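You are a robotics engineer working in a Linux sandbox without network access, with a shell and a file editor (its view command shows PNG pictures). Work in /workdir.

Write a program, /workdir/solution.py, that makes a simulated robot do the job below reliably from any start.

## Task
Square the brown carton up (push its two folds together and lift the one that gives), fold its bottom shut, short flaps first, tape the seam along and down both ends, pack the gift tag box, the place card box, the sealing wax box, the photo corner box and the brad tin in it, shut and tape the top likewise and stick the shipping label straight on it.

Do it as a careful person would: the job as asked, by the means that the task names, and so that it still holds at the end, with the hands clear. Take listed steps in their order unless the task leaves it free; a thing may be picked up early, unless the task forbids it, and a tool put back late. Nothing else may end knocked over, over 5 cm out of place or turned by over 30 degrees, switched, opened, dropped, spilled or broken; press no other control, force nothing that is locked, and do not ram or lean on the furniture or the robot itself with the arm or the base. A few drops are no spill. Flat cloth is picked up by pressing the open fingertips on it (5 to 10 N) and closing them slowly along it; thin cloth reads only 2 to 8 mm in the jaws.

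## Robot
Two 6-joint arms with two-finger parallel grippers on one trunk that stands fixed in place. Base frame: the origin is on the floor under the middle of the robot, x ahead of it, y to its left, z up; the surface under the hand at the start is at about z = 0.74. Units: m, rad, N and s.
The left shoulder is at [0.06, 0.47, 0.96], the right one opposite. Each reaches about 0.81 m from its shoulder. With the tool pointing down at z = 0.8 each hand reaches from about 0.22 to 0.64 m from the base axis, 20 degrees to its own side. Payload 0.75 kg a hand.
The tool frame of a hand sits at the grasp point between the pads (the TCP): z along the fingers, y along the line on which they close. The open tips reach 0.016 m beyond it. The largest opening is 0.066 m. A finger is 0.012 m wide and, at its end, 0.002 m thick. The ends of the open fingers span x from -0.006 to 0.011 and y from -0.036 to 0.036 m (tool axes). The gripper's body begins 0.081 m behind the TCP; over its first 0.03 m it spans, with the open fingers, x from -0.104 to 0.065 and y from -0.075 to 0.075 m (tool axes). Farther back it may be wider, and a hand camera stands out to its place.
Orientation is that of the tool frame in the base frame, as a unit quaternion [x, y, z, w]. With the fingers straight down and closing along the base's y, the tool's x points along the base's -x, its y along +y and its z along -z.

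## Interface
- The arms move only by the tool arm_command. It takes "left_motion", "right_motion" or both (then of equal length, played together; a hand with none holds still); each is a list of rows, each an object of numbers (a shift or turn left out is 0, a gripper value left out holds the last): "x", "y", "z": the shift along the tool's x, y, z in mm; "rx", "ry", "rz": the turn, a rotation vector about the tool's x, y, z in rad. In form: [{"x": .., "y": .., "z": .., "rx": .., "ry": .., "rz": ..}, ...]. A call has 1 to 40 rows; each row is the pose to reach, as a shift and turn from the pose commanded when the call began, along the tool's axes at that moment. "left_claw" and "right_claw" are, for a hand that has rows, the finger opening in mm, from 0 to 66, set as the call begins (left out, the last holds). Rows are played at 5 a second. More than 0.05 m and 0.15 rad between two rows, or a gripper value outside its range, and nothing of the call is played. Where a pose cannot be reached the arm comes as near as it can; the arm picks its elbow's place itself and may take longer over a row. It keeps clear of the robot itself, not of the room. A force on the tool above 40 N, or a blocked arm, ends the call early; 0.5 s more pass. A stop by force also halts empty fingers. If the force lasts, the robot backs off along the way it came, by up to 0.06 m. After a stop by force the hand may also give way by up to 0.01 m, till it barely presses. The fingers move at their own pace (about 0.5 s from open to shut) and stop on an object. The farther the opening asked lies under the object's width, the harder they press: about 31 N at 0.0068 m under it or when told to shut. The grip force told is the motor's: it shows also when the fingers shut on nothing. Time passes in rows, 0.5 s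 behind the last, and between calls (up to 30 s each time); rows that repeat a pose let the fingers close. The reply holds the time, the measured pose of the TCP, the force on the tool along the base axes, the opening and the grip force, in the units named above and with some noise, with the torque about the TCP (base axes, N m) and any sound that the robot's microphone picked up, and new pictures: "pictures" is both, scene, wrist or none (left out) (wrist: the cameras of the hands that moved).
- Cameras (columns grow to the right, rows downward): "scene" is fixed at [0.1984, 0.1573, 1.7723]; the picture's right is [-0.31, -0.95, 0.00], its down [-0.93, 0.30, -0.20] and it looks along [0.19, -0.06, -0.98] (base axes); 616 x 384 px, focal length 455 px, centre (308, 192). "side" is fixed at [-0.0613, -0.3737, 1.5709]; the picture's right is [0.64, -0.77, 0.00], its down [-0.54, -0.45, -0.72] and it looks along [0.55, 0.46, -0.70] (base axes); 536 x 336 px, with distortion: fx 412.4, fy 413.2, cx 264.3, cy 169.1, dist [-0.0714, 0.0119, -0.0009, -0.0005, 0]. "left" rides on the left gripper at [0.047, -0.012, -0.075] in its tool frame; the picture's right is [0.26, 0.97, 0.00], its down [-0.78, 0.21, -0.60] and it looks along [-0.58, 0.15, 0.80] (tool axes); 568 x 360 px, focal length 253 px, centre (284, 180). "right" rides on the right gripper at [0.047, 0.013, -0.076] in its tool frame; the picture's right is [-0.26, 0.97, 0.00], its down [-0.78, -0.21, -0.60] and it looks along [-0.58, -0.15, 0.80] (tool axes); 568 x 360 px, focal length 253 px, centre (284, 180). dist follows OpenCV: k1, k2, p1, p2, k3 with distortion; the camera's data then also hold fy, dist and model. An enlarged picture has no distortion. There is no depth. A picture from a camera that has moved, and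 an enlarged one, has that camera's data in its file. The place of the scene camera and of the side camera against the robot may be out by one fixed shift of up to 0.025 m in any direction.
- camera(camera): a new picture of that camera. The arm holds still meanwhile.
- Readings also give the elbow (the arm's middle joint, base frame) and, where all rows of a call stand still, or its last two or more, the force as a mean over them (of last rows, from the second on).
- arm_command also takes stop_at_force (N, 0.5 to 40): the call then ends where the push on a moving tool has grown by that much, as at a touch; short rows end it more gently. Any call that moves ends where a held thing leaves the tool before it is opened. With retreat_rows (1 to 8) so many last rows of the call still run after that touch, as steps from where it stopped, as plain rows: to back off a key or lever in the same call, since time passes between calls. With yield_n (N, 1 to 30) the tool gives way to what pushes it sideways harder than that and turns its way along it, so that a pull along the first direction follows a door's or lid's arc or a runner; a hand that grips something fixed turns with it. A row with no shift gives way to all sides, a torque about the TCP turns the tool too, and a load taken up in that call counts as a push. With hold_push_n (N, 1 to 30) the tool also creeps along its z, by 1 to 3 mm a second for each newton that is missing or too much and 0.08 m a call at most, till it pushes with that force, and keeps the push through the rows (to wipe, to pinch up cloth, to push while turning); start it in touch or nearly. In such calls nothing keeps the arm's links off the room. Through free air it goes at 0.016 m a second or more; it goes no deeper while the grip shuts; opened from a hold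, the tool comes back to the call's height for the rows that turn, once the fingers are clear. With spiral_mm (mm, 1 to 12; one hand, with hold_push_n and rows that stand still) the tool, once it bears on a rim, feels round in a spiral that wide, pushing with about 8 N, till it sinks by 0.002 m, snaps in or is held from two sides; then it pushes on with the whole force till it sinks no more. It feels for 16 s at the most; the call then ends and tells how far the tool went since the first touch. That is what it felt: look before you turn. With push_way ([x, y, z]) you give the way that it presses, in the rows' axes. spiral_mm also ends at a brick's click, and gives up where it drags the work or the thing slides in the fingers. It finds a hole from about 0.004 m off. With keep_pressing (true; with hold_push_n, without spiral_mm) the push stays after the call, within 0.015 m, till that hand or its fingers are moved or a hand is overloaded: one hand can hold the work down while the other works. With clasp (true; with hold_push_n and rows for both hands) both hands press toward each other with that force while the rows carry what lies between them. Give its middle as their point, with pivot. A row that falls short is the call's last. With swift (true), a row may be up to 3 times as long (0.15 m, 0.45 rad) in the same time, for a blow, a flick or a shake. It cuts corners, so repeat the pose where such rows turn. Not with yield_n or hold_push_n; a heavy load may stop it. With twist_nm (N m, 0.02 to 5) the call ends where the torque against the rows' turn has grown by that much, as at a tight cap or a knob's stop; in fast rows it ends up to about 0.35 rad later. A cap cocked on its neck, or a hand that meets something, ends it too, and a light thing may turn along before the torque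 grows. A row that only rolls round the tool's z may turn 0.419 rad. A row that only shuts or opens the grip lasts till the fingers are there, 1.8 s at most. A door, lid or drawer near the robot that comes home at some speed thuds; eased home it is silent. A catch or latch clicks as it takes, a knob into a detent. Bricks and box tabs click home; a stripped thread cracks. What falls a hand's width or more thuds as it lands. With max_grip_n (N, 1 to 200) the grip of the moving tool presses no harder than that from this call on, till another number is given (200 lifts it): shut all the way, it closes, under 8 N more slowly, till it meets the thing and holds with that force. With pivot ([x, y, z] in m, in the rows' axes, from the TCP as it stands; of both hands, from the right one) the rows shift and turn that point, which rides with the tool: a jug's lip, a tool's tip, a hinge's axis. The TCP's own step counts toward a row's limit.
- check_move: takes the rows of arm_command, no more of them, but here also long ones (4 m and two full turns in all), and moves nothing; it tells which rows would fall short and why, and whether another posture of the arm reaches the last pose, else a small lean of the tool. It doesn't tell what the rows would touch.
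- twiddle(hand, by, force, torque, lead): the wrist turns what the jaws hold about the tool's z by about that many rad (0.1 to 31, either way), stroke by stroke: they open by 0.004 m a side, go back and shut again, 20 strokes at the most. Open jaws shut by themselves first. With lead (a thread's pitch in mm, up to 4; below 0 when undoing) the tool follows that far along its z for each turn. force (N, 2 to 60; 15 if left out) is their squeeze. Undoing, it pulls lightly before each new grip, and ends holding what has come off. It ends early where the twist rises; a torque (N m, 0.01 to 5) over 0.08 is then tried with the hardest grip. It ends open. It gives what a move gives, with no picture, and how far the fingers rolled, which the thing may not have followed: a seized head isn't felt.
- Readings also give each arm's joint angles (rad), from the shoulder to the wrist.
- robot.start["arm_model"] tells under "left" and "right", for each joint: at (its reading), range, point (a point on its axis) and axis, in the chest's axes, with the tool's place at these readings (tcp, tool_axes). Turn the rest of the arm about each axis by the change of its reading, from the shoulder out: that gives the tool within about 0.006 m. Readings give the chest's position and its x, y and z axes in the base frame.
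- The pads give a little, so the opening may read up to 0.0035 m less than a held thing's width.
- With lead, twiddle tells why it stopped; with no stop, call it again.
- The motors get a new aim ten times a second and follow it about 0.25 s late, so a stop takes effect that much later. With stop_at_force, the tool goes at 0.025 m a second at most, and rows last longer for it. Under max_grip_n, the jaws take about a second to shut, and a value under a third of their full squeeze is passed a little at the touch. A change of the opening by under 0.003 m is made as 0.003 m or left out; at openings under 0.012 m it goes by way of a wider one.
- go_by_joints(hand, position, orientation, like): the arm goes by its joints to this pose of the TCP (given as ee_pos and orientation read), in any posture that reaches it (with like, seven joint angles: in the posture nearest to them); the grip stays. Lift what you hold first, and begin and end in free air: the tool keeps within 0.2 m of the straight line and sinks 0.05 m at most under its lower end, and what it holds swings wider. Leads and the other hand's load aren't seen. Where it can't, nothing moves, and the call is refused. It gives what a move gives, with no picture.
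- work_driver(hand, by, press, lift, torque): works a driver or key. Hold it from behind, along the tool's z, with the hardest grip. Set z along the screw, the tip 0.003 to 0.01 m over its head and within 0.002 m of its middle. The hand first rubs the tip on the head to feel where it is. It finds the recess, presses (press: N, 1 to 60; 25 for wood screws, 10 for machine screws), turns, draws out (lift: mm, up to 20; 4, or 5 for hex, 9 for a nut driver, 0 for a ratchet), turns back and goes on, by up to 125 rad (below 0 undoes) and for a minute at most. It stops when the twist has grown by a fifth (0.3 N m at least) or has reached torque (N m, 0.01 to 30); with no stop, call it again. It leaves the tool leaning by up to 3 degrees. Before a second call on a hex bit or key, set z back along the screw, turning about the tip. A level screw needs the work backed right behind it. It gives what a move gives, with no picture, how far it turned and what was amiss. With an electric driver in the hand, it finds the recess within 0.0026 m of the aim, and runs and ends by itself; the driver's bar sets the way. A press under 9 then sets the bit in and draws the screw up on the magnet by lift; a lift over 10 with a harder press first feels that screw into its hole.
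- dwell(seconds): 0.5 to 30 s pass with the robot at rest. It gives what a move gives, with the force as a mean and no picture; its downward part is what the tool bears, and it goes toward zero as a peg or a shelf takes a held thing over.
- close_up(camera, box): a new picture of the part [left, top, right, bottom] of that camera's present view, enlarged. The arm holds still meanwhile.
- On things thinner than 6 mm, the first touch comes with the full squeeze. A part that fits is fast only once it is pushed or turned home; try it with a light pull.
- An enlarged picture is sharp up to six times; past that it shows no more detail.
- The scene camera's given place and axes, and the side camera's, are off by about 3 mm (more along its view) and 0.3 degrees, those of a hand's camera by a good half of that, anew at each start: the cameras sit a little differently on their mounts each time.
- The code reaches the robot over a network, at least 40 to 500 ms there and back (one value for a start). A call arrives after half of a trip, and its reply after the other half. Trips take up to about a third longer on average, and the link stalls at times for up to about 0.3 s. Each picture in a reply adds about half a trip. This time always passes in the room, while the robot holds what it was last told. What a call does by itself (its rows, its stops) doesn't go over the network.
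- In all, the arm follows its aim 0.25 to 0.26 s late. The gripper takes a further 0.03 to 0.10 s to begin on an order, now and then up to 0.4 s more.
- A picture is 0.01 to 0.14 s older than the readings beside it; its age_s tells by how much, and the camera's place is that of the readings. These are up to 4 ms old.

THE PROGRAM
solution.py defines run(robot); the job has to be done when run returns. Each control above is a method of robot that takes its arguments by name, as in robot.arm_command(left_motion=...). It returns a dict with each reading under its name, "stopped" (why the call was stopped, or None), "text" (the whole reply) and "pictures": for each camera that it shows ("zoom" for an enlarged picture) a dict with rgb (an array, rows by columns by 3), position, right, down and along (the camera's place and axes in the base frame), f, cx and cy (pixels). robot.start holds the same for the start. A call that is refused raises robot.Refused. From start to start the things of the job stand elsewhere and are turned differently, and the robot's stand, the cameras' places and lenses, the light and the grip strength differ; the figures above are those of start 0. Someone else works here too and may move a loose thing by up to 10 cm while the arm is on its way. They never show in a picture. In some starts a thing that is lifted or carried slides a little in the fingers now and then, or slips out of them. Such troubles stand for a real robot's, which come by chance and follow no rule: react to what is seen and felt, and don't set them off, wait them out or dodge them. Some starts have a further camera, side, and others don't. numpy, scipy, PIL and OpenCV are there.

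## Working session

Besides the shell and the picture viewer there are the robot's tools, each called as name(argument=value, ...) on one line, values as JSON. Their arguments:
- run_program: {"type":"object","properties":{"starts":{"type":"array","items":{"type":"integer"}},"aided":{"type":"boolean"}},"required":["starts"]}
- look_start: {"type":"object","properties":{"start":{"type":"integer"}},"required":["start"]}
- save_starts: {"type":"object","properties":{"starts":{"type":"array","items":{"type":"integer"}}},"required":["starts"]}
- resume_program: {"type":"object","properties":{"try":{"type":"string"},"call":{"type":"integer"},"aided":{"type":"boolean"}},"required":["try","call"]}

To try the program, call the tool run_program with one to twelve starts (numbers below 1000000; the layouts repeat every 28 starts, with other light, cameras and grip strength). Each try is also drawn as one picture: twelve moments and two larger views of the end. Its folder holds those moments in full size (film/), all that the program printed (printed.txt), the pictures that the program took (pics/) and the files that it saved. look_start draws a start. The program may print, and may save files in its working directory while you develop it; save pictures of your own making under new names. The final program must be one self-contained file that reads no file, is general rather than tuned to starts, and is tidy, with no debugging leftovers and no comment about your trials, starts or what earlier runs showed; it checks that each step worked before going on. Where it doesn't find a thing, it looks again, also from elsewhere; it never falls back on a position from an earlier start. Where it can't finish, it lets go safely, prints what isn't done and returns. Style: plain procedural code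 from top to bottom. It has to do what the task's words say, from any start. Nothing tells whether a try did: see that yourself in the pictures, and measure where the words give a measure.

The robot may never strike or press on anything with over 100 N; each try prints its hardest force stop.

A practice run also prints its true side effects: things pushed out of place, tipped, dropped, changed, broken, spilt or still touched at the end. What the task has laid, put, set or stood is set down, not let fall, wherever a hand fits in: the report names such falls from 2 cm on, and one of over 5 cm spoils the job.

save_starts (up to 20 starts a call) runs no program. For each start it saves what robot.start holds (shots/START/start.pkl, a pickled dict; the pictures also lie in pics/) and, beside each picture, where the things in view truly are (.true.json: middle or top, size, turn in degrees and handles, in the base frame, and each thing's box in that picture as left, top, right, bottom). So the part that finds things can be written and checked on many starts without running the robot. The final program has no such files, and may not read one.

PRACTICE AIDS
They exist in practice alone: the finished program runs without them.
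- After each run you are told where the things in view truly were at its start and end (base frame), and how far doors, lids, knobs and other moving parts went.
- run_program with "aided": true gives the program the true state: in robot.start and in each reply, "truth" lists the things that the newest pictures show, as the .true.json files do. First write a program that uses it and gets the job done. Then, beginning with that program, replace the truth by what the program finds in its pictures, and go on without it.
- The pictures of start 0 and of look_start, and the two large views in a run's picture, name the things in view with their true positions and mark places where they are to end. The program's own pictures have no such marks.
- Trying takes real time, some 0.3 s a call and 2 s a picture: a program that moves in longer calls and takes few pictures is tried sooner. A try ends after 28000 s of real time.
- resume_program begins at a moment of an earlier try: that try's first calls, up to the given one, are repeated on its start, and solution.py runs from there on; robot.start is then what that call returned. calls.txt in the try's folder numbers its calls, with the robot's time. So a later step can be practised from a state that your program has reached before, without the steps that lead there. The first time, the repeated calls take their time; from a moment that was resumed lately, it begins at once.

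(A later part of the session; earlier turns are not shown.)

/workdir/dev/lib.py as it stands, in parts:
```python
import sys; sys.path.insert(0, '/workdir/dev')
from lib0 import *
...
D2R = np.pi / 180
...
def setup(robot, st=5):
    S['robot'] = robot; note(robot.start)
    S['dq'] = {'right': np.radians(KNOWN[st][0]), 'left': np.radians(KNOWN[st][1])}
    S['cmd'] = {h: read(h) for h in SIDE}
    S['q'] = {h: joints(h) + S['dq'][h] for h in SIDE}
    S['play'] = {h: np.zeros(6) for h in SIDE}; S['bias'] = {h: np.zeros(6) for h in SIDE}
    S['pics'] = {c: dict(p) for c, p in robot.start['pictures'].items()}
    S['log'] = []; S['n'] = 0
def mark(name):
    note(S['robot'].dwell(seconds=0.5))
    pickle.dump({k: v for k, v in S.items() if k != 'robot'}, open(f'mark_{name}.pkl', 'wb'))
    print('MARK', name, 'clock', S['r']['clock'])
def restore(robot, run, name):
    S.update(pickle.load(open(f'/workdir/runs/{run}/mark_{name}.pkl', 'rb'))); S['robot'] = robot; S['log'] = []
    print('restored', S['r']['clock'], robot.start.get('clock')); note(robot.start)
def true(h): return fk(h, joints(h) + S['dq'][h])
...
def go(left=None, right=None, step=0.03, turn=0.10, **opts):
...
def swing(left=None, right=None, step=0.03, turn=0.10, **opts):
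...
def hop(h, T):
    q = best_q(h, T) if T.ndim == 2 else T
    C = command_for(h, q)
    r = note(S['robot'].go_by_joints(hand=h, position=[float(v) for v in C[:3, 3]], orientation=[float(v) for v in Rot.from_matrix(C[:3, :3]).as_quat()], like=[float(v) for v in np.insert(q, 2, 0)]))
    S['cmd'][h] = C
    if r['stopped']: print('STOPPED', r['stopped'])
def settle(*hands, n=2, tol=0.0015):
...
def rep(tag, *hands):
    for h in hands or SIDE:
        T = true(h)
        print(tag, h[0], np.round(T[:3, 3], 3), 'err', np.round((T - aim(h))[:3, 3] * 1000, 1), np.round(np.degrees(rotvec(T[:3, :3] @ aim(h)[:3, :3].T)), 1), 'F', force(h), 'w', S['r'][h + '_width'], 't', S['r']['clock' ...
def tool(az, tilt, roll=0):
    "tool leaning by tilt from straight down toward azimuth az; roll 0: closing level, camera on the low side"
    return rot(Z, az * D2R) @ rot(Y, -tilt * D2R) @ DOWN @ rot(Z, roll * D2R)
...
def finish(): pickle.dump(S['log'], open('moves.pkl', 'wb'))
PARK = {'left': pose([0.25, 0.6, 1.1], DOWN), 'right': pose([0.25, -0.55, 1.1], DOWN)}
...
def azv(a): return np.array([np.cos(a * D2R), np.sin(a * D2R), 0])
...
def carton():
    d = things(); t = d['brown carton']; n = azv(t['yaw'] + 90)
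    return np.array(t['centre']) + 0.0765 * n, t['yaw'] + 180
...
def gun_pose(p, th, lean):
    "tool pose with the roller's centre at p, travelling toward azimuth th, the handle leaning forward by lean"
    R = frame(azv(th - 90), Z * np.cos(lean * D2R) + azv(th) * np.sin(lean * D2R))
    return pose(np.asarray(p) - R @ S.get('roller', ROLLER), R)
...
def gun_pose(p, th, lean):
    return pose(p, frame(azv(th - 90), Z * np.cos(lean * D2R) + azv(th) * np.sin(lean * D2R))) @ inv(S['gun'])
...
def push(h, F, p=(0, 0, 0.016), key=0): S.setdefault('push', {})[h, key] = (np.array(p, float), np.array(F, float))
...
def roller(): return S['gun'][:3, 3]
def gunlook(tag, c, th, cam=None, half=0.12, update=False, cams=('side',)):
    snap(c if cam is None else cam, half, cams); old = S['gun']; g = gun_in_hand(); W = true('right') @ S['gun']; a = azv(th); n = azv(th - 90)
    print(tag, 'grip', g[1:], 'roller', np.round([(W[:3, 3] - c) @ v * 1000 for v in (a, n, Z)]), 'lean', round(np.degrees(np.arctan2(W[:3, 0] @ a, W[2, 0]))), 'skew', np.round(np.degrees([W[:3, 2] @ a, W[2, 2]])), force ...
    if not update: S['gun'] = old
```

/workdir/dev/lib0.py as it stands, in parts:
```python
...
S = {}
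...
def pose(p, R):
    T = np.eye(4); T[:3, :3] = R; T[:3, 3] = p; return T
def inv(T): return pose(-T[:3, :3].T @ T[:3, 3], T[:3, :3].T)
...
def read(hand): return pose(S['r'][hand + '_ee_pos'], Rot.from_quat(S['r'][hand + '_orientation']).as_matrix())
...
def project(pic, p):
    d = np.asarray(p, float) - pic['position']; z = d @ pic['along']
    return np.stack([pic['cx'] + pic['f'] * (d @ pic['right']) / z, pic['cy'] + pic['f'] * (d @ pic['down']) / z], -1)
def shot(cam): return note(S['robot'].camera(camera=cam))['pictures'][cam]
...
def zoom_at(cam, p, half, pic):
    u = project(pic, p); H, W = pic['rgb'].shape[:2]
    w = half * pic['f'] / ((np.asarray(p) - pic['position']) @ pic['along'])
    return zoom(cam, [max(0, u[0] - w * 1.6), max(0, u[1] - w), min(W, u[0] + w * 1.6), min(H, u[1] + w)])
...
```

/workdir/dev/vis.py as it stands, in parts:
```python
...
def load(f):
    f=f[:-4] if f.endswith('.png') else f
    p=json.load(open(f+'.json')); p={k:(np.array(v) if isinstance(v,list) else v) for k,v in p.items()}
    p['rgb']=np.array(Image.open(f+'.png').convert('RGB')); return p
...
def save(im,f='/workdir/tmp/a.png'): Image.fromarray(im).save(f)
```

View /workdir/start0/pics/000_side.png

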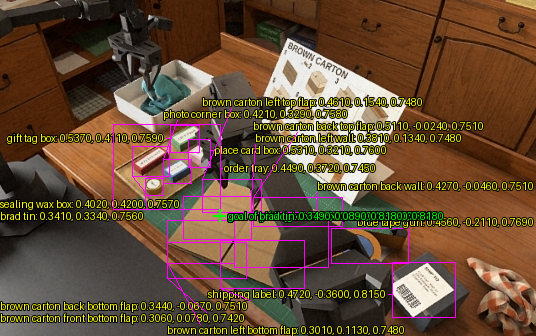

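View /workdir/start0/pics/000_scene.png

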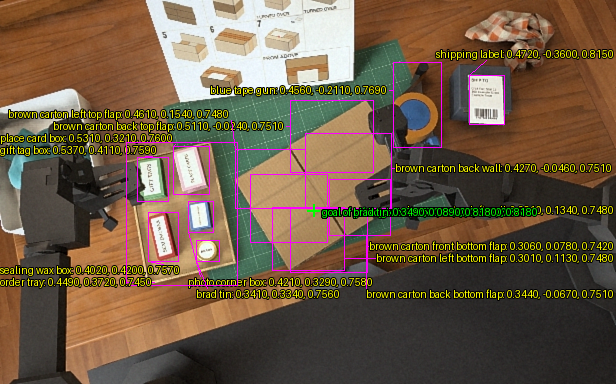

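```bash
cd /workdir; ls runs/050_start5 runs/050_start5/film; cat runs/050_start5/printed.txt | cut -c1-220; cat dev/mont.py; cat shots/5/pics/*scene*.true.json 2>/dev/null | head -c 5000; ls shots/5 shots/5/pics
```

```text
runs/050_start5:
calls.txt
film
film.png
mark_above.pkl
mark_end.pkl
moves.pkl
pics
printed.txt
s032_side.png
s033_side.png
s034_side.png
s035_side.png
s036_side.png
s037_side.png
s038_side.png
s039_side.png
s040_side.png
s041_side.png
s042_side.png
s043_scene.png
s044_side.png
s045_side.png
s046_side.png
s047_side.png
s048_side.png
s049_scene.png
solution.py

runs/050_start5/film:
00_217s.png
01_217s.png
02_229s.png
03_229s.png
04_229s.png
05_243s.png
06_243s.png
07_256s.png
08_256s.png
09_256s.png
10_266s.png
11_266s.png
restored 218.2 218.2
near grip (31.3, -0.6) roller [-107.    0.   40.] lean 0 skew [ 0. -0.] [  2.4   2.1 -10.3] [0.4383 0.0091] 128.0
MARK above clock 225.7
0 grip (31.5, -0.2) roller [-100.    1.   13.] lean -1 skew [-0.  0.] [11.1  7.8 -1.3] [0.4383 0.0091] 128.0
1.5 grip (31.6, 0.1) roller [-96.   1.  12.] lean -1 skew [-0.  0.] [ 2.3  3.  -5.4] [0.4383 0.0091] 128.0
3 grip (31.3, -0.2) roller [-92.  -1.  12.] lean 0 skew [-0. -0.] [-1.2 -2.6 -4.9] [0.4383 0.0091] 128.0
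TEXT 232.5 ['heard: rip']
4.5 grip (31.8, -0.1) roller [-88.   0.  11.] lean 0 skew [0. 0.] [-3.7 -5.3 -4.3] [0.4383 0.0091] 128.0
TEXT 234.5 ['heard: rip']
6 grip (31.7, -0.2) roller [-84.  -0.  11.] lean 0 skew [0. 0.] [-6.3 -7.9 -2.9] [0.4383 0.0091] 128.0
8 grip (31.5, -0.5) roller [-80.   0.  11.] lean 1 skew [-0.  0.] [-8.6 -9.9  0.1] [0.4383 0.0091] 128.0
11 grip (31.0, -0.1) roller [-74.   0.  11.] lean 0 skew [-0. -0.] [-6.7 -8.6  4.5] [0.4383 0.0091] 128.0
TEXT 240.2 ['heard: rip']
free grip (30.7, 0.1) roller [-41.  -1.  12.] lean 0 skew [-0. -1.] [-5.6 -8.1  1. ] [0.4383 0.0091] 128.0
 {'L': 95.6, 'R': 94.1, 'B': 90.4, 'F': 90.4} wall [87.5] [0.378, -0.038, 0.864] -52.0 90 242.7
TEXT 247.8 ['heard: rip, rip, rip']
end grip (30.7, 0.3) roller [106.   1.  12.] lean -1 skew [-0. -1.] [ -3.6 -13.4  -0.3] [0.4373 0.0091] 128.0
 {'L': 95.5, 'B': 90.4, 'F': 90.4, 'R': 94.1} wall [87.5] [0.377, -0.038, 0.864] -52.0 90 247.8
MARK end clock 249.6
out grip (30.5, 0.3) roller [178.  -0.  21.] lean -1 skew [-0. -0.] [ -6.  -19.9 -11.7] [0.4383 0.0091] 128.0
25 grip (31.4, 0.5) roller [171.   3. -13.] lean -1 skew [-0.  0.] [ 7.3 24.6 -0.9] [0.4383 0.0091] 128.0
45 grip (31.3, 0.3) roller [159.   4. -31.] lean -1 skew [-0.  0.] [ 7.7 22.7 -1.2] [0.4383 0.0091] 128.0
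60 grip (31.4, 0.4) roller [153.   3. -33.] lean -2 skew [0. 1.] [ 6.5 20.7 -0.5] [0.4383 0.0081] 128.0
72 grip (30.9, -0.1) roller [143.   3. -33.] lean -2 skew [0. 1.] [ 5.8 21.1  0.9] [0.4453 0.0011] 128.0
TEXT 265.0 ['heard: snap']
away grip (30.6, 0.4) roller [196.   1.  34.] lean -1 skew [-1. -0.] [ -5.8 -29.6 -15.6] [0.4453 0.0011] 128.0
import sys,glob
from PIL import Image, ImageDraw
# usage: mont out cols scale files...
out,cols,sc=sys.argv[1],int(sys.argv[2]),float(sys.argv[3]); fs=sys.argv[4:]
ims=[Image.open(f).convert('RGB') for f in fs]
w=int(max(i.width for i in ims)*sc); h=int(max(i.height for i in ims)*sc)
M=Image.new('RGB',(w*cols,h*((len(ims)+cols-1)//cols)))
for j,(im,f) in enumerate(zip(ims,fs)):
    im=im.resize((int(im.width*sc),int(im.height*sc)),Image.LANCZOS); d=ImageDraw.Draw(im); t=f.split('/')[-1][:-4]
    d.rectangle([0,0,6*len(t)+2,11],fill='black'); d.text((1,0),t,fill='yellow')
    M.paste(im,((j%cols)*w,(j//cols)*h))
M.save(out)
{"time_s": 0.0, "things": [{"name": "brown carton", "centre": [0.43, 0.09, 0.742], "size": [0.22, 0.096, 0.004], "yaw": -90.0, "tilt": 0, "foot_top_z": [0.74, 0.743]}, {"name": "gift tag box", "centre": [0.52, 0.39, 0.759], "size": [0.052, 0.09, 0.028], "yaw": -93.0, "tilt": 0, "foot_top_z": [0.745, 0.773], "box": [149, 183, 173, 221]}, {"name": "brown carton inside", "top": [0.388, 0.09, 0.818], "size": [0.208, 0.138], "yaw": -90.0}, {"name": "place card box", "centre": [0.52, 0.3, 0.76], "size": [0.055, 0.095, 0.03], "yaw": -87.0, "tilt": 0, "foot_top_z": [0.745, 0.775], "box": [179, 173, 209, 214]}, {"name": "sealing wax box", "centre": [0.385, 0.39, 0.757], "size": [0.04, 0.1, 0.024], "yaw": -87.0, "tilt": 0, "foot_top_z": [0.745, 0.769], "box": [156, 229, 181, 272]}, {"name": "photo corner box", "centre": [0.41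, 0.3, 0.758], "size": [0.045, 0.06, 0.026], "yaw": -93.0, "tilt": 0, "foot_top_z": [0.745, 0.771], "box": [191, 219, 212, 246]}, {"name": "brad tin", "centre": [0.33, 0.3, 0.756], "size": [0.046, 0.046, 0.022], "yaw": -90.0, "tilt": 0, "foot_top_z": [0.745, 0.767], "box": [197, 253, 217, 272]}, {"name": "shipping label", "centre": [0.414, -0.425, 0.815], "size": [0.076, 0.114, 0.0], "yaw": -90.0, "tilt": 0, "foot_top_z": [0.814, 0.816], "box": [451, 138, 493, 184]}, {"name": "brown carton back bottom flap", "centre": [0.344, -0.06, 0.751], "handles": [[0.314, -0.096, 0.751]], "moves": "turns", "axis": [0.0, -1.0, 0.0], "pivot": [0.382, -0.06, 0.751], "now": 0.0, "shut_open": [90.0, 0.0], "box": [299, 203, 385, 248]}, {"name": "brown carton back wall", "centre": [0.43, -0.06, 0.751], "moves": "turns", "axis": [-1.0, 0.0, 0.0], "pivot": [0.43, -0.17, 0.749], "now": 178.0, "shut_open": [90.0, 0.0], "box": [289, 177, 379, 222]}, {"name": "order tray", "centre": [0.435, 0.345, 0.745], "size": [0.2, 0.29, 0.011], "yaw": -90.0, "tilt": 0, "foot_top_z": [0.74, 0.751], "box": [138, 170, 232, 292]}, {"name": "brown carton front bottom flap", "centre": [0.344, 0.09, 0.742], "handles": [[0.314, 0.126, 0.742]], "moves": "turns", "axis": [0.0, 1.0, 0.0], "pivot": [0.382, 0.09, 0.742], "now": 0.0, "shut_open": [90.0, 0.0], "box": [249, 222, 330, 263]}, {"name": "brown carton back top flap", "centre": [0.517, -0.06, 0.751], "handles": [[0.547, -0.06, 0.751]], "moves": "turns", "axis": [0.0, 1.0, 0.0], "pivot": [0.479, -0.06, 0.751], "now": 0.0, "shut_open": [90.0, 0.0], "box": [284, 152, 338, 187]}, {"name": "brown carton left bottom flap", "centre": [0.348, 0.125, 0.748], "handles": [[0.318, 0.101, 0.749]], "moves": "turns", "axis": [0.0, -1.0, 0.03], "pivot": [0.386, 0.125, 0.748], "now":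 0.0, "shut_open": [90.0, 0.0], "box": [243, 220, 303, 261]}, {"name": "brown carton left wall", "centre": [0.43, 0.125, 0.748], "moves": "turns", "axis": [-1.0, 0.0, 0.0], "pivot": [0.43, 0.05, 0.749], "now": 2.0, "shut_open": [90.0, 0.0], "box": [235, 189, 297, 234]}, {"name": "blue tape gun", "centre": [0.446, -0.265, 0.769], "size": [0.307, 0.125, 0.058], "yaw": 0.0, "tilt": 0, "foot_top_z": [0.74, 0.798], "handles": [[0.352, -0.282, 0.769]], "box": [381, 112, 435, 224]}]}shots/5:
pics
start.pkl

shots/5/pics:
000_left.json
000_left.png
000_left.true.json
000_right.json
000_right.png
000_right.true.json
000_scene.json
000_scene.png
000_scene.true.json
000_side.json
000_side.png
000_side.true.json
```

```bash
cd /workdir; python dev/mont.py tmp/m.png 3 0.75 runs/050_start5/s0{32,36,41,42,43,45,47,48,49}*.png; python -c "
from PIL import Image; print(Image.open('tmp/m.png').size)"
```

```text
(1386, 864)
```

View /workdir/tmp/m.png

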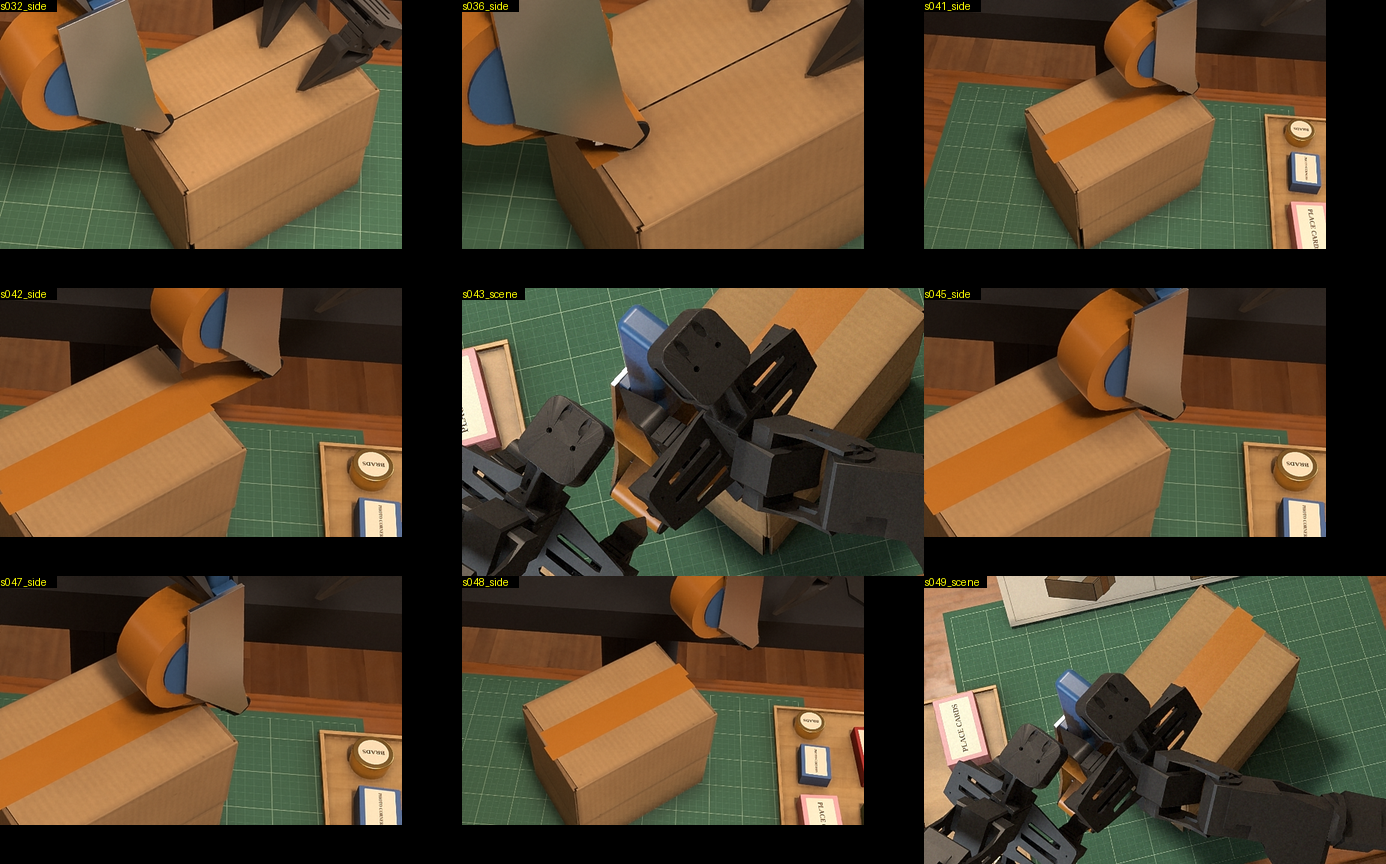

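```bash
cd /workdir; for r in 048 049; do echo == $r; cat runs/${r}_start5/solution.py | tail -n +3; cut -c1-170 runs/${r}_start5/printed.txt; done
```

```text
== 048
def run(robot):
    restore(robot, '047_start5', 'gun')
    snap([0.45, -0.1, 1.0], 0.25); gun_in_hand()
    c, th = carton(); c[2] = 0.913; a = azv(th); cam = c - 0.12 * a - 0.02 * Z
    hold = lambda s, z: tip(c + s * a + z * Z, tool(th + 180, 40, 0))
    G = lambda s, z, lean: gun_pose(c + s * a + z * Z, th, lean)
    swing(left=hold(0.04, 0.09), left_claw=66); go(left=hold(0.04, 0.04)); go(left=hold(0.04, 0.0), step=0.01); push('left', [0, 0, -10]); go(left=hold(0.04, 0.0), hold=2); rep('', 'left')
    swing(right=G(-0.17, 0.0, 0)); go(right=G(-0.15, -0.055, -55)); gunlook('near', c, th, cam, update=True); flaps()
    go(right=G(-0.135, -0.06, -55)); settle('right')
    mark('held')
    for i, f in enumerate((0, 2, 4, 6, 8, 11, 14)):
        push('right', f * a, roller()); go(right=G(-0.125, -0.06 + 0.005 * i, -55), step=0.003); gunlook(f, c, th, cam)
    push('right', 0 * a); go(right=G(-0.15, -0.02, -55), step=0.005); gunlook('off', c, th, cam)
    finish()
restored 199.8 199.8
 l [0.408 0.046 0.93 ] err [ 0.1 -3.2  4.7] [-0.8 -0.7 -0.2] F [-1.1  0.6 20.9] w 0.0648 t 207.8
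near grip (31.8, 0.1) roller [-152.    7.  -39.] lean -57 skew [-2.  1.] [-15.1  -1.6  -0.4] [0.4383 0.0091] 128.0
 {'L': 95.6, 'B': 90.4, 'F': 90.5, 'R': 94.1} wall [87.5] [0.378, -0.038, 0.864] -52.0 90 213.2
MARK held clock 218.2
0 grip (31.7, -0.5) roller [-130.    2.  -62.] lean -54 skew [-0.  0.] [ 18.1   0.1 -10.2] [0.4383 0.0091] 128.0
2 grip (32.1, -1.5) roller [-130.    2.  -63.] lean -53 skew [-1. -0.] [  6.7  -5.1 -12.1] [0.4383 0.0091] 128.0
4 grip (31.2, -7.3) roller [-130.    1.  -69.] lean -47 skew [ 1. -0.] [  7.9  -5.5 -11.6] [0.4383 0.0091] 128.0
6 grip (30.8, -11.0) roller [-131.    1.  -75.] lean -43 skew [ 2. -0.] [  7.3  -7.6 -11.6] [0.4383 0.0091] 128.0
8 grip (31.5, -13.2) roller [-131.    4.  -76.] lean -40 skew [2. 0.] [  9.2 -10.  -12.6] [0.4383 0.0091] 128.0
11 grip (32.2, -18.6) roller [-131.   11.  -80.] lean -35 skew [3. 1.] [ 19.  -10.9 -11.9] [0.4383 0.0091] 128.0
14 grip (30.7, -17.1) roller [-131.    5.  -77.] lean -36 skew [4. 0.] [ 14.  -17.3 -13. ] [0.4373 0.0091] 128.0
off grip (30.7, -9.6) roller [-245.   -2.  -74.] lean -38 skew [-4.  0.] [-15.6   0.9  -0.9] [0.4383 0.0091] 128.0
== 049
def run(robot):
    restore(robot, '048_start5', 'held')
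    c, th = carton(); c[2] = 0.913; a = azv(th); cam = c - 0.12 * a - 0.02 * Z
    G = lambda s, z, lean: gun_pose(c + s * a + z * Z, th, lean)
    go(right=G(-0.15, -0.055, -86)); gunlook('near', c, th, cam, update=True); print(S['q']['right'], S['bias']['right'])
    go(right=G(-0.14, -0.06, -86)); settle('right')
    for i, f in enumerate((0, 2, 4, 6, 8, 11, 14)):
        push('right', f * a, roller()); go(right=G(-0.129, -0.06 + 0.004 * i, -86), step=0.003); gunlook(f, c, th, cam, 0.06)
    push('right', 0 * a); go(right=G(-0.15, -0.02, -86), step=0.005); gunlook('off', c, th, cam); rep('', 'right')
    finish()
restored 218.2 218.2
near grip (32.2, -0.7) roller [-152.    3.  -52.] lean -84 skew [-0.  0.] [-14.3  -0.5   4.4] [0.4383 0.0091] 128.0
[ 0.0685  1.0846  1.2172  1.8336  1.2346 -0.8286] [ 0.0008  0.0002 -0.0019 -0.0343 -0.0054 -0.0123]
0 grip (31.6, -0.5) roller [-129.   -3.  -62.] lean -87 skew [ 0. -0.] [ 17.3  -1.1 -16.5] [0.4383 0.0091] 128.0
2 grip (31.3, -0.7) roller [-130.   -4.  -62.] lean -86 skew [ 1. -1.] [ 19.5  -4.8 -17.2] [0.4383 0.0091] 128.0
4 grip (32.0, -0.7) roller [-129.   -2.  -61.] lean -86 skew [ 0. -1.] [ 24.4  -8.4 -17. ] [0.4383 0.0091] 128.0
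6 grip (31.3, -0.2) roller [-129.   -5.  -58.] lean -86 skew [ 1. -1.] [ 26.4 -14.9 -16.6] [0.4383 0.0091] 128.0
8 grip (31.0, -1.0) roller [-129.   -8.  -59.] lean -84 skew [ 2. -1.] [ 28.4 -17.9 -16.4] [0.4373 0.0091] 128.0
STOPPED stopped in row 2 (right hand): the force on the tool passed its limit at 40 N (the readings are from after the stop); the commanded pose is now the measured one
11 grip (32.5, -0.5) roller [-129.   -8.  -59.] lean -84 skew [ 1. -2.] [-6.3 -0.6  0.6] [0.4373 0.0101] 128.0
14 grip (32.1, -0.7) roller [-119.   -7.  -57.] lean -84 skew [ 2. -2.] [ 11.9  -5.3 -12.3] [0.4323 0.0171] 128.0
off grip (32.6, -0.7) roller [-229.    7.  -18.] lean -89 skew [-11.  -0.] [ -0.5   0.5 -12.4] [0.4323 0.0171] 128.0
 r [ 0.67  -0.322  0.867] err [ 27.  -76.7  -5.7] [  2.2   1.6 -10.3] F [ -0.5   0.5 -12.4] w 0.0219 t 239.2
```

```bash
cd /workdir; cat > solution.py <<'EOF'
import sys; sys.path.insert(0, '/workdir/dev')
from lib import *
def run(robot):
    restore(robot, '048_start5', 'held')
    c, th = carton(); c[2] = 0.9135; a = azv(th); c -= 0.003 * a; cam = c - 0.12 * a - 0.02 * Z
    G = lambda s, z, lean: gun_pose(c + s * a + z * Z, th, lean)
    L = -86
    go(right=G(-0.15, -0.07, L)); gunlook('near', c, th, cam, update=True)
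    go(right=G(-0.135, -0.07, L)); settle('right')
    for i, f in enumerate((3, 5, 5, 5, 5, 5)):
        push('right', f * a, roller()); go(right=G(-0.126, -0.07 + 0.011 * i, L), step=0.004); gunlook(f, c, th, cam, 0.08)
    push('right', 0 * a); go(right=G(-0.15, 0.01, L), step=0.005); gunlook('off', c, th, cam); rep('', 'right')
    finish()
EOF
```

```text
(no output)
```

resume_program(try="048_start5", call=116, aided=true)

```text
start 5: the program ran to its end; ended at 238 s after 19 calls; force stops 0; side effects: order carton back bottom is still touched; order carton front bottom is still touched; order tape gun is still touched; picture: runs/051_start5/film.png
truly, at the start (base frame, m): brown carton middle [0.43, 0.09, 0.742], turned -90.0 degrees; gift tag box middle [0.52, 0.39, 0.759], turned -93.0 degrees; brown carton inside top [0.388, 0.09, 0.818], turned -90.0 degrees; place card box middle [0.52, 0.3, 0.76], turned -87.0 degrees; sealing wax box middle [0.385, 0.39, 0.757], turned -87.0 degrees; photo corner box middle [0.41, 0.3, 0.758], turned -93.0 degrees; brad tin middle [0.33, 0.3, 0.756], turned -90.0 degrees; shipping label middle [0.414, -0.425, 0.815], turned -90.0 degrees; brown carton back bottom flap middle [0.344, -0.06, 0.751], turned to 0.0 degrees (shut 90.0, open 0.0); brown carton back wall middle [0.43, -0.06, 0.751], turned to 178.0 degrees (shut 90.0, open 0.0); order tray middle [0.435, 0.345, 0.745], turned -90.0 degrees; brown carton front bottom flap middle [0.344, 0.09, 0.742], turned to 0.0 degrees (shut 90.0, open 0.0); brown carton back top flap middle [0.517, -0.06, 0.751], turned to 0.0 degrees (shut 90.0, open 0.0); brown carton left bottom flap middle [0.348, 0.125, 0.748], turned to 0.0 degrees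 (shut 90.0, open 0.0); brown carton left wall middle [0.43, 0.125, 0.748], turned to 2.0 degrees (shut 90.0, open 0.0); blue tape gun middle [0.446, -0.265, 0.769], turned 0.0 degrees
truly, at the end (base frame, m): brown carton middle [0.378, -0.038, 0.864], turned -52.0 degrees; gift tag box middle [0.52, 0.39, 0.759], turned -93.0 degrees; brown carton inside top [0.438, 0.009, 0.906], turned -52.0 degrees; place card box middle [0.52, 0.3, 0.76], turned -87.0 degrees; sealing wax box middle [0.385, 0.39, 0.757], turned -87.0 degrees; photo corner box middle [0.41, 0.3, 0.758], turned -93.0 degrees; brad tin middle [0.33, 0.3, 0.756], turned -90.0 degrees; shipping label middle [0.414, -0.425, 0.815], turned -90.0 degrees; brown carton left bottom flap middle [0.394, 0.064, 0.904], turned to 95.6 degrees (shut 90.0, open 0.0); brown carton back bottom flap middle [0.473, 0.028, 0.912], turned to 90.4 degrees (shut 90.0, open 0.0); brown carton front bottom flap middle [0.408, -0.015, 0.912], turned to 90.4 degrees (shut 90.0, open 0.0); blue tape gun middle [0.622, -0.226, 0.88], turned 128.0 degrees; brown carton left wall middle [0.372, 0.095, 0.864], turned to 87.5 degrees (shut 90.0, open 0.0); brown carton back wall middle [0.503, 0.051, 0.864], turned to 92.5 degrees (shut 90.0, open 0.0); brown carton right bottom flap middle [0.487, -0.051, 0.905], turned to 94.1 degrees (shut 90.0, open 0.0); brown carton left top flap middle [0.372, 0.095, 0.781], turned to -0.0 degrees (shut 90.0, open 0.0)
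truly, parts that move: brown carton back bottom flap turns from 90 (shut) to 0 (open) degrees: 0 at the start, 0 to 90.4 on the way, 90.4 at the end; brown carton back wall turns from 90 (shut) to 0 (open) degrees: 178 at the start, 92.5 to 178 on the way, 92.5 at the end; brown carton front bottom flap turns from 90 (shut) to 0 (open) degrees: 0 at the start, 0 to 90.5 on the way, 90.4 at the end; brown carton back top flap turns from 90 (shut) to 0 (open) degrees: 0 at the start, 0 to 0 on the way, 0 at the end; brown carton left bottom flap turns from 90 (shut) to 0 (open) degrees: 0 at the start, 0 to 95.6 on the way, 95.6 at the end; brown carton left wall turns from 90 (shut) to 0 (open) degrees: 2 at the start, 2 to 87.5 on the way, 87.5 at the end; brown carton right bottom flap turns from 90 (shut) to 0 (open) degrees: 94.1 at the start, 94.1 to 94.1 on the way, 94.1 at the end; brown carton left top flap turns from 90 (shut) to 0 (open) degrees: -0 at the start, -0 to -0 on the way, -0 at the end
restored 218.2 218.2
near grip (31.7, -0.8) roller [-150.   -3.  -74.] lean -83 skew [1. 0.] [-15.3  -0.8   5.8] [0.4383 0.0091] 128.0
3 grip (31.3, -0.1) roller [-126.   -1.  -65.] lean -87 skew [ 0. -0.] [ 17.3  -2.  -13.8] [0.4383 0.0091] 128.0
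5 grip (31.2, -0.5) roller [-127.   -3.  -65.] lean -86 skew [ 0. -1.] [ 15.5  -4.1 -15.8] [0.4383 0.0091] 128.0
5 grip (31.2, -0.5) roller [-126.   -3.  -56.] lean -86 skew [ 1. -1.] [ 20.1  -5.5 -16. ] [0.4383 0.0091] 128.0
TEXT 231.1 ['heard: rip']
5 grip (31.7, -0.7) roller [-126.   -2.  -47.] lean -86 skew [ 0. -1.] [ 19.9  -4.3 -16.5] [0.4383 0.0091] 128.0
TEXT 233.0 ['heard: rip']
5 grip (31.3, -0.9) roller [-126.   -3.  -37.] lean -85 skew [ 1. -1.] [ 19.7  -4.2 -16.2] [0.4383 0.0091] 128.0
5 grip (31.2, -1.0) roller [-126.   -3.  -26.] lean -85 skew [ 1. -1.] [ 20.   -4.1 -15. ] [0.4383 0.0091] 128.0
off grip (31.4, -0.9) roller [-151.    0.    5.] lean -86 skew [-0. -0.] [  0.3   1.3 -12. ] [0.4383 0.0091] 128.0
 r [ 0.646 -0.249  0.899] err [ 0.1 -0.9 -5.8] [-0.3  0.1 -0.4] F [  0.3   1.3 -12. ] w 0.0219 t 237.6
```

```bash
cd /workdir; python dev/mont.py tmp/m.png 3 0.75 $(ls runs/051_start5/s0*.png | tail -n 6)
```

```text
(no output)
```

View /workdir/tmp/m.png

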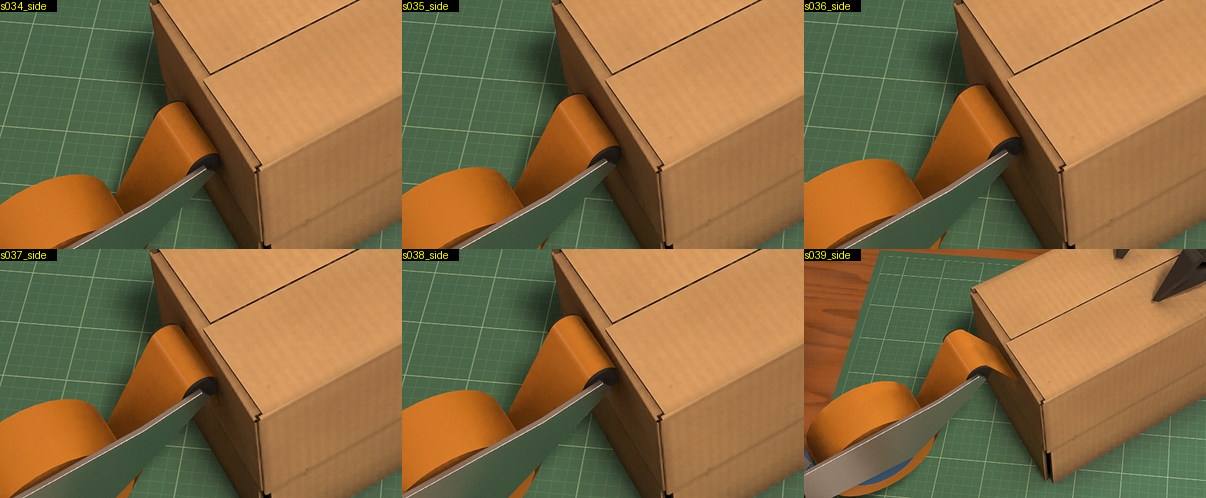

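```bash
cd /workdir
cat > solution.py <<'EOF'
import sys; sys.path.insert(0, '/workdir/dev')
from lib import *
def run(robot):
    setup(robot, 5)
    hop('right', PARK['right']); hop('left', PARK['left'])
    out = {}
    out['scene'] = zoom_at('scene', [0.52, -0.27, 0.76], 0.08, S['pics']['scene'])
    out['side'] = zoom_at('side', [0.52, -0.27, 0.76], 0.08, S['pics']['side'])
    for i, (p, az, tilt) in enumerate((([0.56, -0.29, 0.87], 0, 36), ([0.56, -0.33, 0.85], 60, 70))):
        swing(right=pose(p, tool(az, tilt, 180)) if i else pose([0.6, -0.3, 0.88], tool(0, 36, 180))); settle('right')
        pic = shot('right'); pic['T'] = true('right'); pic['R'] = read('right'); out[f'w{i}'] = pic
    pickle.dump(out, open('gun.pkl', 'wb'))
EOF
```

```text
(no output)
```

run_program(starts=[5], aided=true)

```text
start 5: the program ran to its end; ended at 18 s after 8 calls; force stops 1, the hardest at 40 N; side effects: none; picture: runs/052_start5/film.png
truly, at the start (base frame, m): brown carton middle [0.43, 0.09, 0.742], turned -90.0 degrees; gift tag box middle [0.52, 0.39, 0.759], turned -93.0 degrees; brown carton inside top [0.388, 0.09, 0.818], turned -90.0 degrees; place card box middle [0.52, 0.3, 0.76], turned -87.0 degrees; sealing wax box middle [0.385, 0.39, 0.757], turned -87.0 degrees; photo corner box middle [0.41, 0.3, 0.758], turned -93.0 degrees; brad tin middle [0.33, 0.3, 0.756], turned -90.0 degrees; shipping label middle [0.414, -0.425, 0.815], turned -90.0 degrees; brown carton back bottom flap middle [0.344, -0.06, 0.751], turned to 0.0 degrees (shut 90.0, open 0.0); brown carton back wall middle [0.43, -0.06, 0.751], turned to 178.0 degrees (shut 90.0, open 0.0); order tray middle [0.435, 0.345, 0.745], turned -90.0 degrees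; brown carton front bottom flap middle [0.344, 0.09, 0.742], turned to 0.0 degrees (shut 90.0, open 0.0); brown carton back top flap middle [0.517, -0.06, 0.751], turned to 0.0 degrees (shut 90.0, open 0.0); brown carton left bottom flap middle [0.348, 0.125, 0.748], turned to 0.0 degrees (shut 90.0, open 0.0); brown carton left wall middle [0.43, 0.125, 0.748], turned to 2.0 degrees (shut 90.0, open 0.0); blue tape gun middle [0.446, -0.265, 0.769], turned 0.0 degrees
truly, at the end (base frame, m): brown carton middle [0.43, 0.09, 0.742], turned -90.0 degrees; gift tag box middle [0.52, 0.39, 0.759], turned -93.0 degrees; brown carton inside top [0.388, 0.09, 0.818], turned -90.0 degrees; place card box middle [0.52, 0.3, 0.76], turned -87.0 degrees; sealing wax box middle [0.385, 0.39, 0.757], turned -87.0 degrees; photo corner box middle [0.41, 0.3, 0.758], turned -93.0 degrees; brad tin middle [0.33, 0.3, 0.756], turned -90.0 degrees; shipping label middle [0.41, -0.428, 0.815], turned -92.0 degrees; blue tape gun middle [0.446, -0.265, 0.769], turned 0.0 degrees; label feeder middle [0.436, -0.429, 0.777], turned -92.0 degrees; brown carton right top flap middle [0.513, -0.095, 0.744], turned to -0.0 degrees (shut 90.0, open 0.0); brown carton back top flap middle [0.517, -0.06, 0.751], turned to 0.0 degrees (shut 90.0, open 0.0); checked napkin middle [0.609, -0.584, 0.76], its own corners [[0.537, -0.535, 0.741], [0.578, -0.643, 0.741], [0.577, -0.62, 0.778], [0.665, -0.463, 0.743]], 22% lying open; brown carton back wall middle [0.43, -0.06, 0.751], turned to 178.0 degrees (shut 90.0, open 0.0); brown carton right bottom flap middle [0.348, -0.095, 0.744], turned to -0.0 degrees (shut 90.0, open 0.0); carton leaflet middle [0.76, 0.0, 0.873], turned -90.0 degrees
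truly, parts that move: brown carton back bottom flap turns from 90 (shut) to 0 (open) degrees: 0 at the start, 0 to 0 on the way, 0 at the end; brown carton back wall turns from 90 (shut) to 0 (open) degrees: 178 at the start, 178 to 178 on the way, 178 at the end; brown carton front bottom flap turns from 90 (shut) to 0 (open) degrees: 0 at the start, 0 to 0 on the way, 0 at the end; brown carton back top flap turns from 90 (shut) to 0 (open) degrees: 0 at the start, 0 to 0 on the way, 0 at the end; brown carton left bottom flap turns from 90 (shut) to 0 (open) degrees: 0 at the start, 0 to 0 on the way, 0 at the end; brown carton left wall turns from 90 (shut) to 0 (open) degrees: 2 at the start, 2 to 2 on the way, 2 at the end; brown carton left top flap turns from 90 (shut) to 0 (open) degrees: 0 at the start, 0 to 0 on the way, 0 at the end; brown carton front top flap turns from 90 (shut) to 0 (open) degrees: 0 at the start, 0 to 0 on the way, 0 at the end
STOPPED stopped in row 14 (right hand): the force on the tool passed its limit at 40 N (the readings are from after the stop); the commanded pose is now the measured one
```

```bash
cd /workdir; ls runs/052_start5/pics; python dev/mont.py tmp/m.png 2 1 runs/052_start5/pics/*_{zoom,right}.png
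```

```text
000_left.json
000_left.png
000_right.json
000_right.png
000_scene.json
000_scene.png
000_side.json
000_side.png
003_zoom.json
003_zoom.png
004_zoom.json
004_zoom.png
008_right.json
008_right.png
010_right.json
010_right.png
```

View /workdir/tmp/m.png

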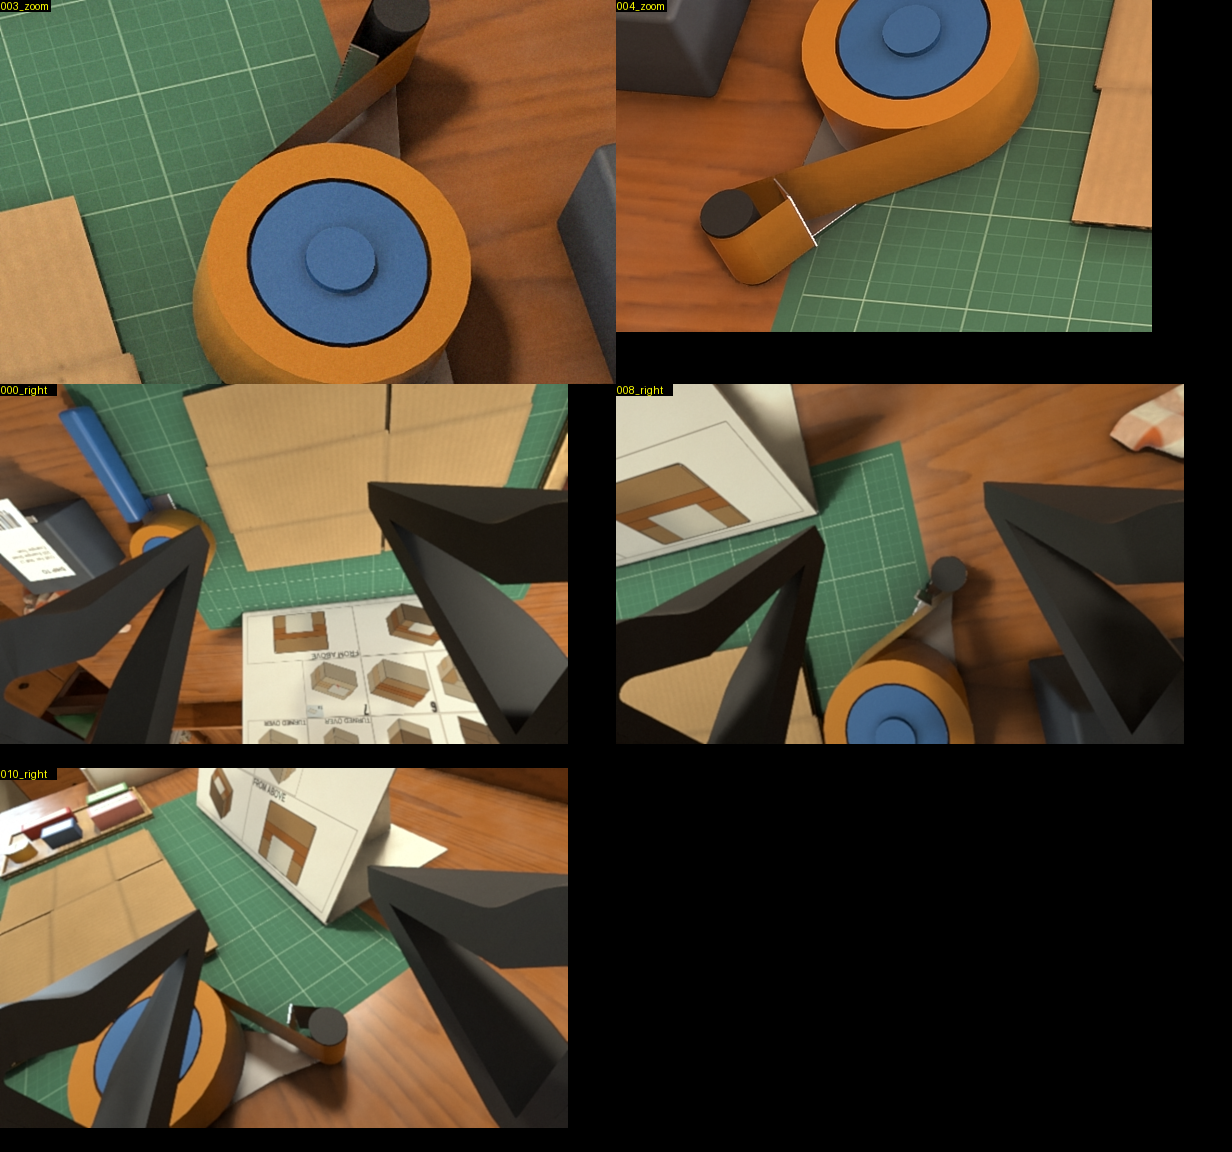

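```bash
cd /workdir; cat > tmp/t8.py <<'EOF'
import sys; sys.path.insert(0,'/workdir/dev')
from lib import *
from PIL import Image, ImageDraw
d=pickle.load(open('/workdir/runs/052_start5/gun.pkl','rb'))
def rect(pic,z,x0,x1,y0,y1,res=0.00025):
    xs=np.arange(x1,x0,-res); ys=np.arange(y1,y0,-res)
    P=np.stack([*np.meshgrid(xs,ys,indexing='ij'),np.full((len(xs),len(ys)),z)],-1)
    pic={k:(np.array(v) if k!='rgb' else v) for k,v in pic.items()}
    u=project(pic,P).astype(np.float32)
    return cv2.remap(pic['rgb'],u[...,0],u[...,1],cv2.INTER_CUBIC)
ims=[]
for k,z in (('scene',0.794),('side',0.794),('w0',0.794)):
    pic=d[k]
    if k[0]=='w':
        D=pic['T']@inv(pic['R']); pic=dict(pic,position=D[:3,:3]@pic['position']+D[:3,3],**{a:D[:3,:3]@pic[a] for a in ('right','down','along')})
    im=Image.fromarray(rect(pic,z,0.41,0.62,-0.34,-0.19)); dr=ImageDraw.Draw(im)
    f=lambda u,t:((-0.19-(-0.315+t))/0.00025,(0.62-(0.587-u))/0.00025)
    for u,t,r in ((0,0,0.0125),(0.110,0.0585,0.054),(0.019,0.025,0.001)):
        x,y=f(u,t); R=r/0.00025; dr.ellipse([x-R,y-R,x+R,y+R],outline='cyan')
    ims.append(np.array(im))
Image.fromarray(np.hstack(ims)).resize((1260,588)).save('/workdir/tmp/m.png')
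EOF
python tmp/t8.py
```

```text
(no output)
```

View /workdir/tmp/m.png

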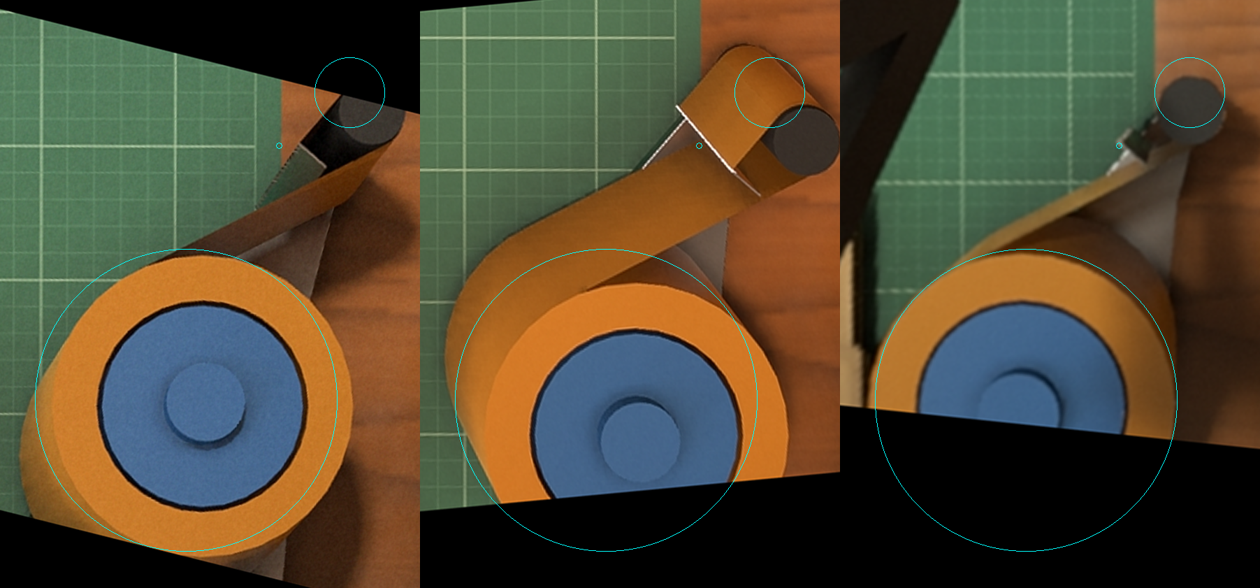

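```bash
cd /workdir
cat > solution.py <<'EOF'
import sys; sys.path.insert(0, '/workdir/dev')
from lib import *
def run(robot):
    restore(robot, '050_start5', 'end')
    c, th = carton(); c[2] = 0.9135; a = azv(th); c -= 0.003 * a
    G = lambda s, z, lean: gun_pose(c + s * a + z * Z, th, lean)
    def E(l, m, lean):
        u, t = 0.012 + 0.79 * l - 0.61 * m, 0.025 + 0.61 * l + 0.79 * m; L = lean * D2R
        return G(0.1135 - u * np.sin(L) + t * np.cos(L), -u * np.cos(L) - t * np.sin(L), lean)
    push('right', 0 * Z); go(right=G(0.15, 0.008, 0), step=0.008)
    for l, m in ((0.028, 0.02), (0.038, 0.012), (0.042, 0.007), (0.044, 0.003), (0.046, 0.0), (0.048, -0.003)):
        go(right=E(l, m, 5), step=0.005); gunlook((l, m), c, th, c + 0.12 * a, 0.09)
    print(S['q']['right'])
    go(right=G(0.2, -0.03, 5), step=0.005); gunlook('away', c, th, c + 0.1 * a, 0.09)
    go(right=G(0.2, 0.1, 0)); go(right=G(0.0, 0.15, 0)); gunlook('up', c, th, c + 0.1 * a, 0.09, cams=('side', 'scene'))
    mark('cut')
    finish()
EOF
```

```text
(no output)
```

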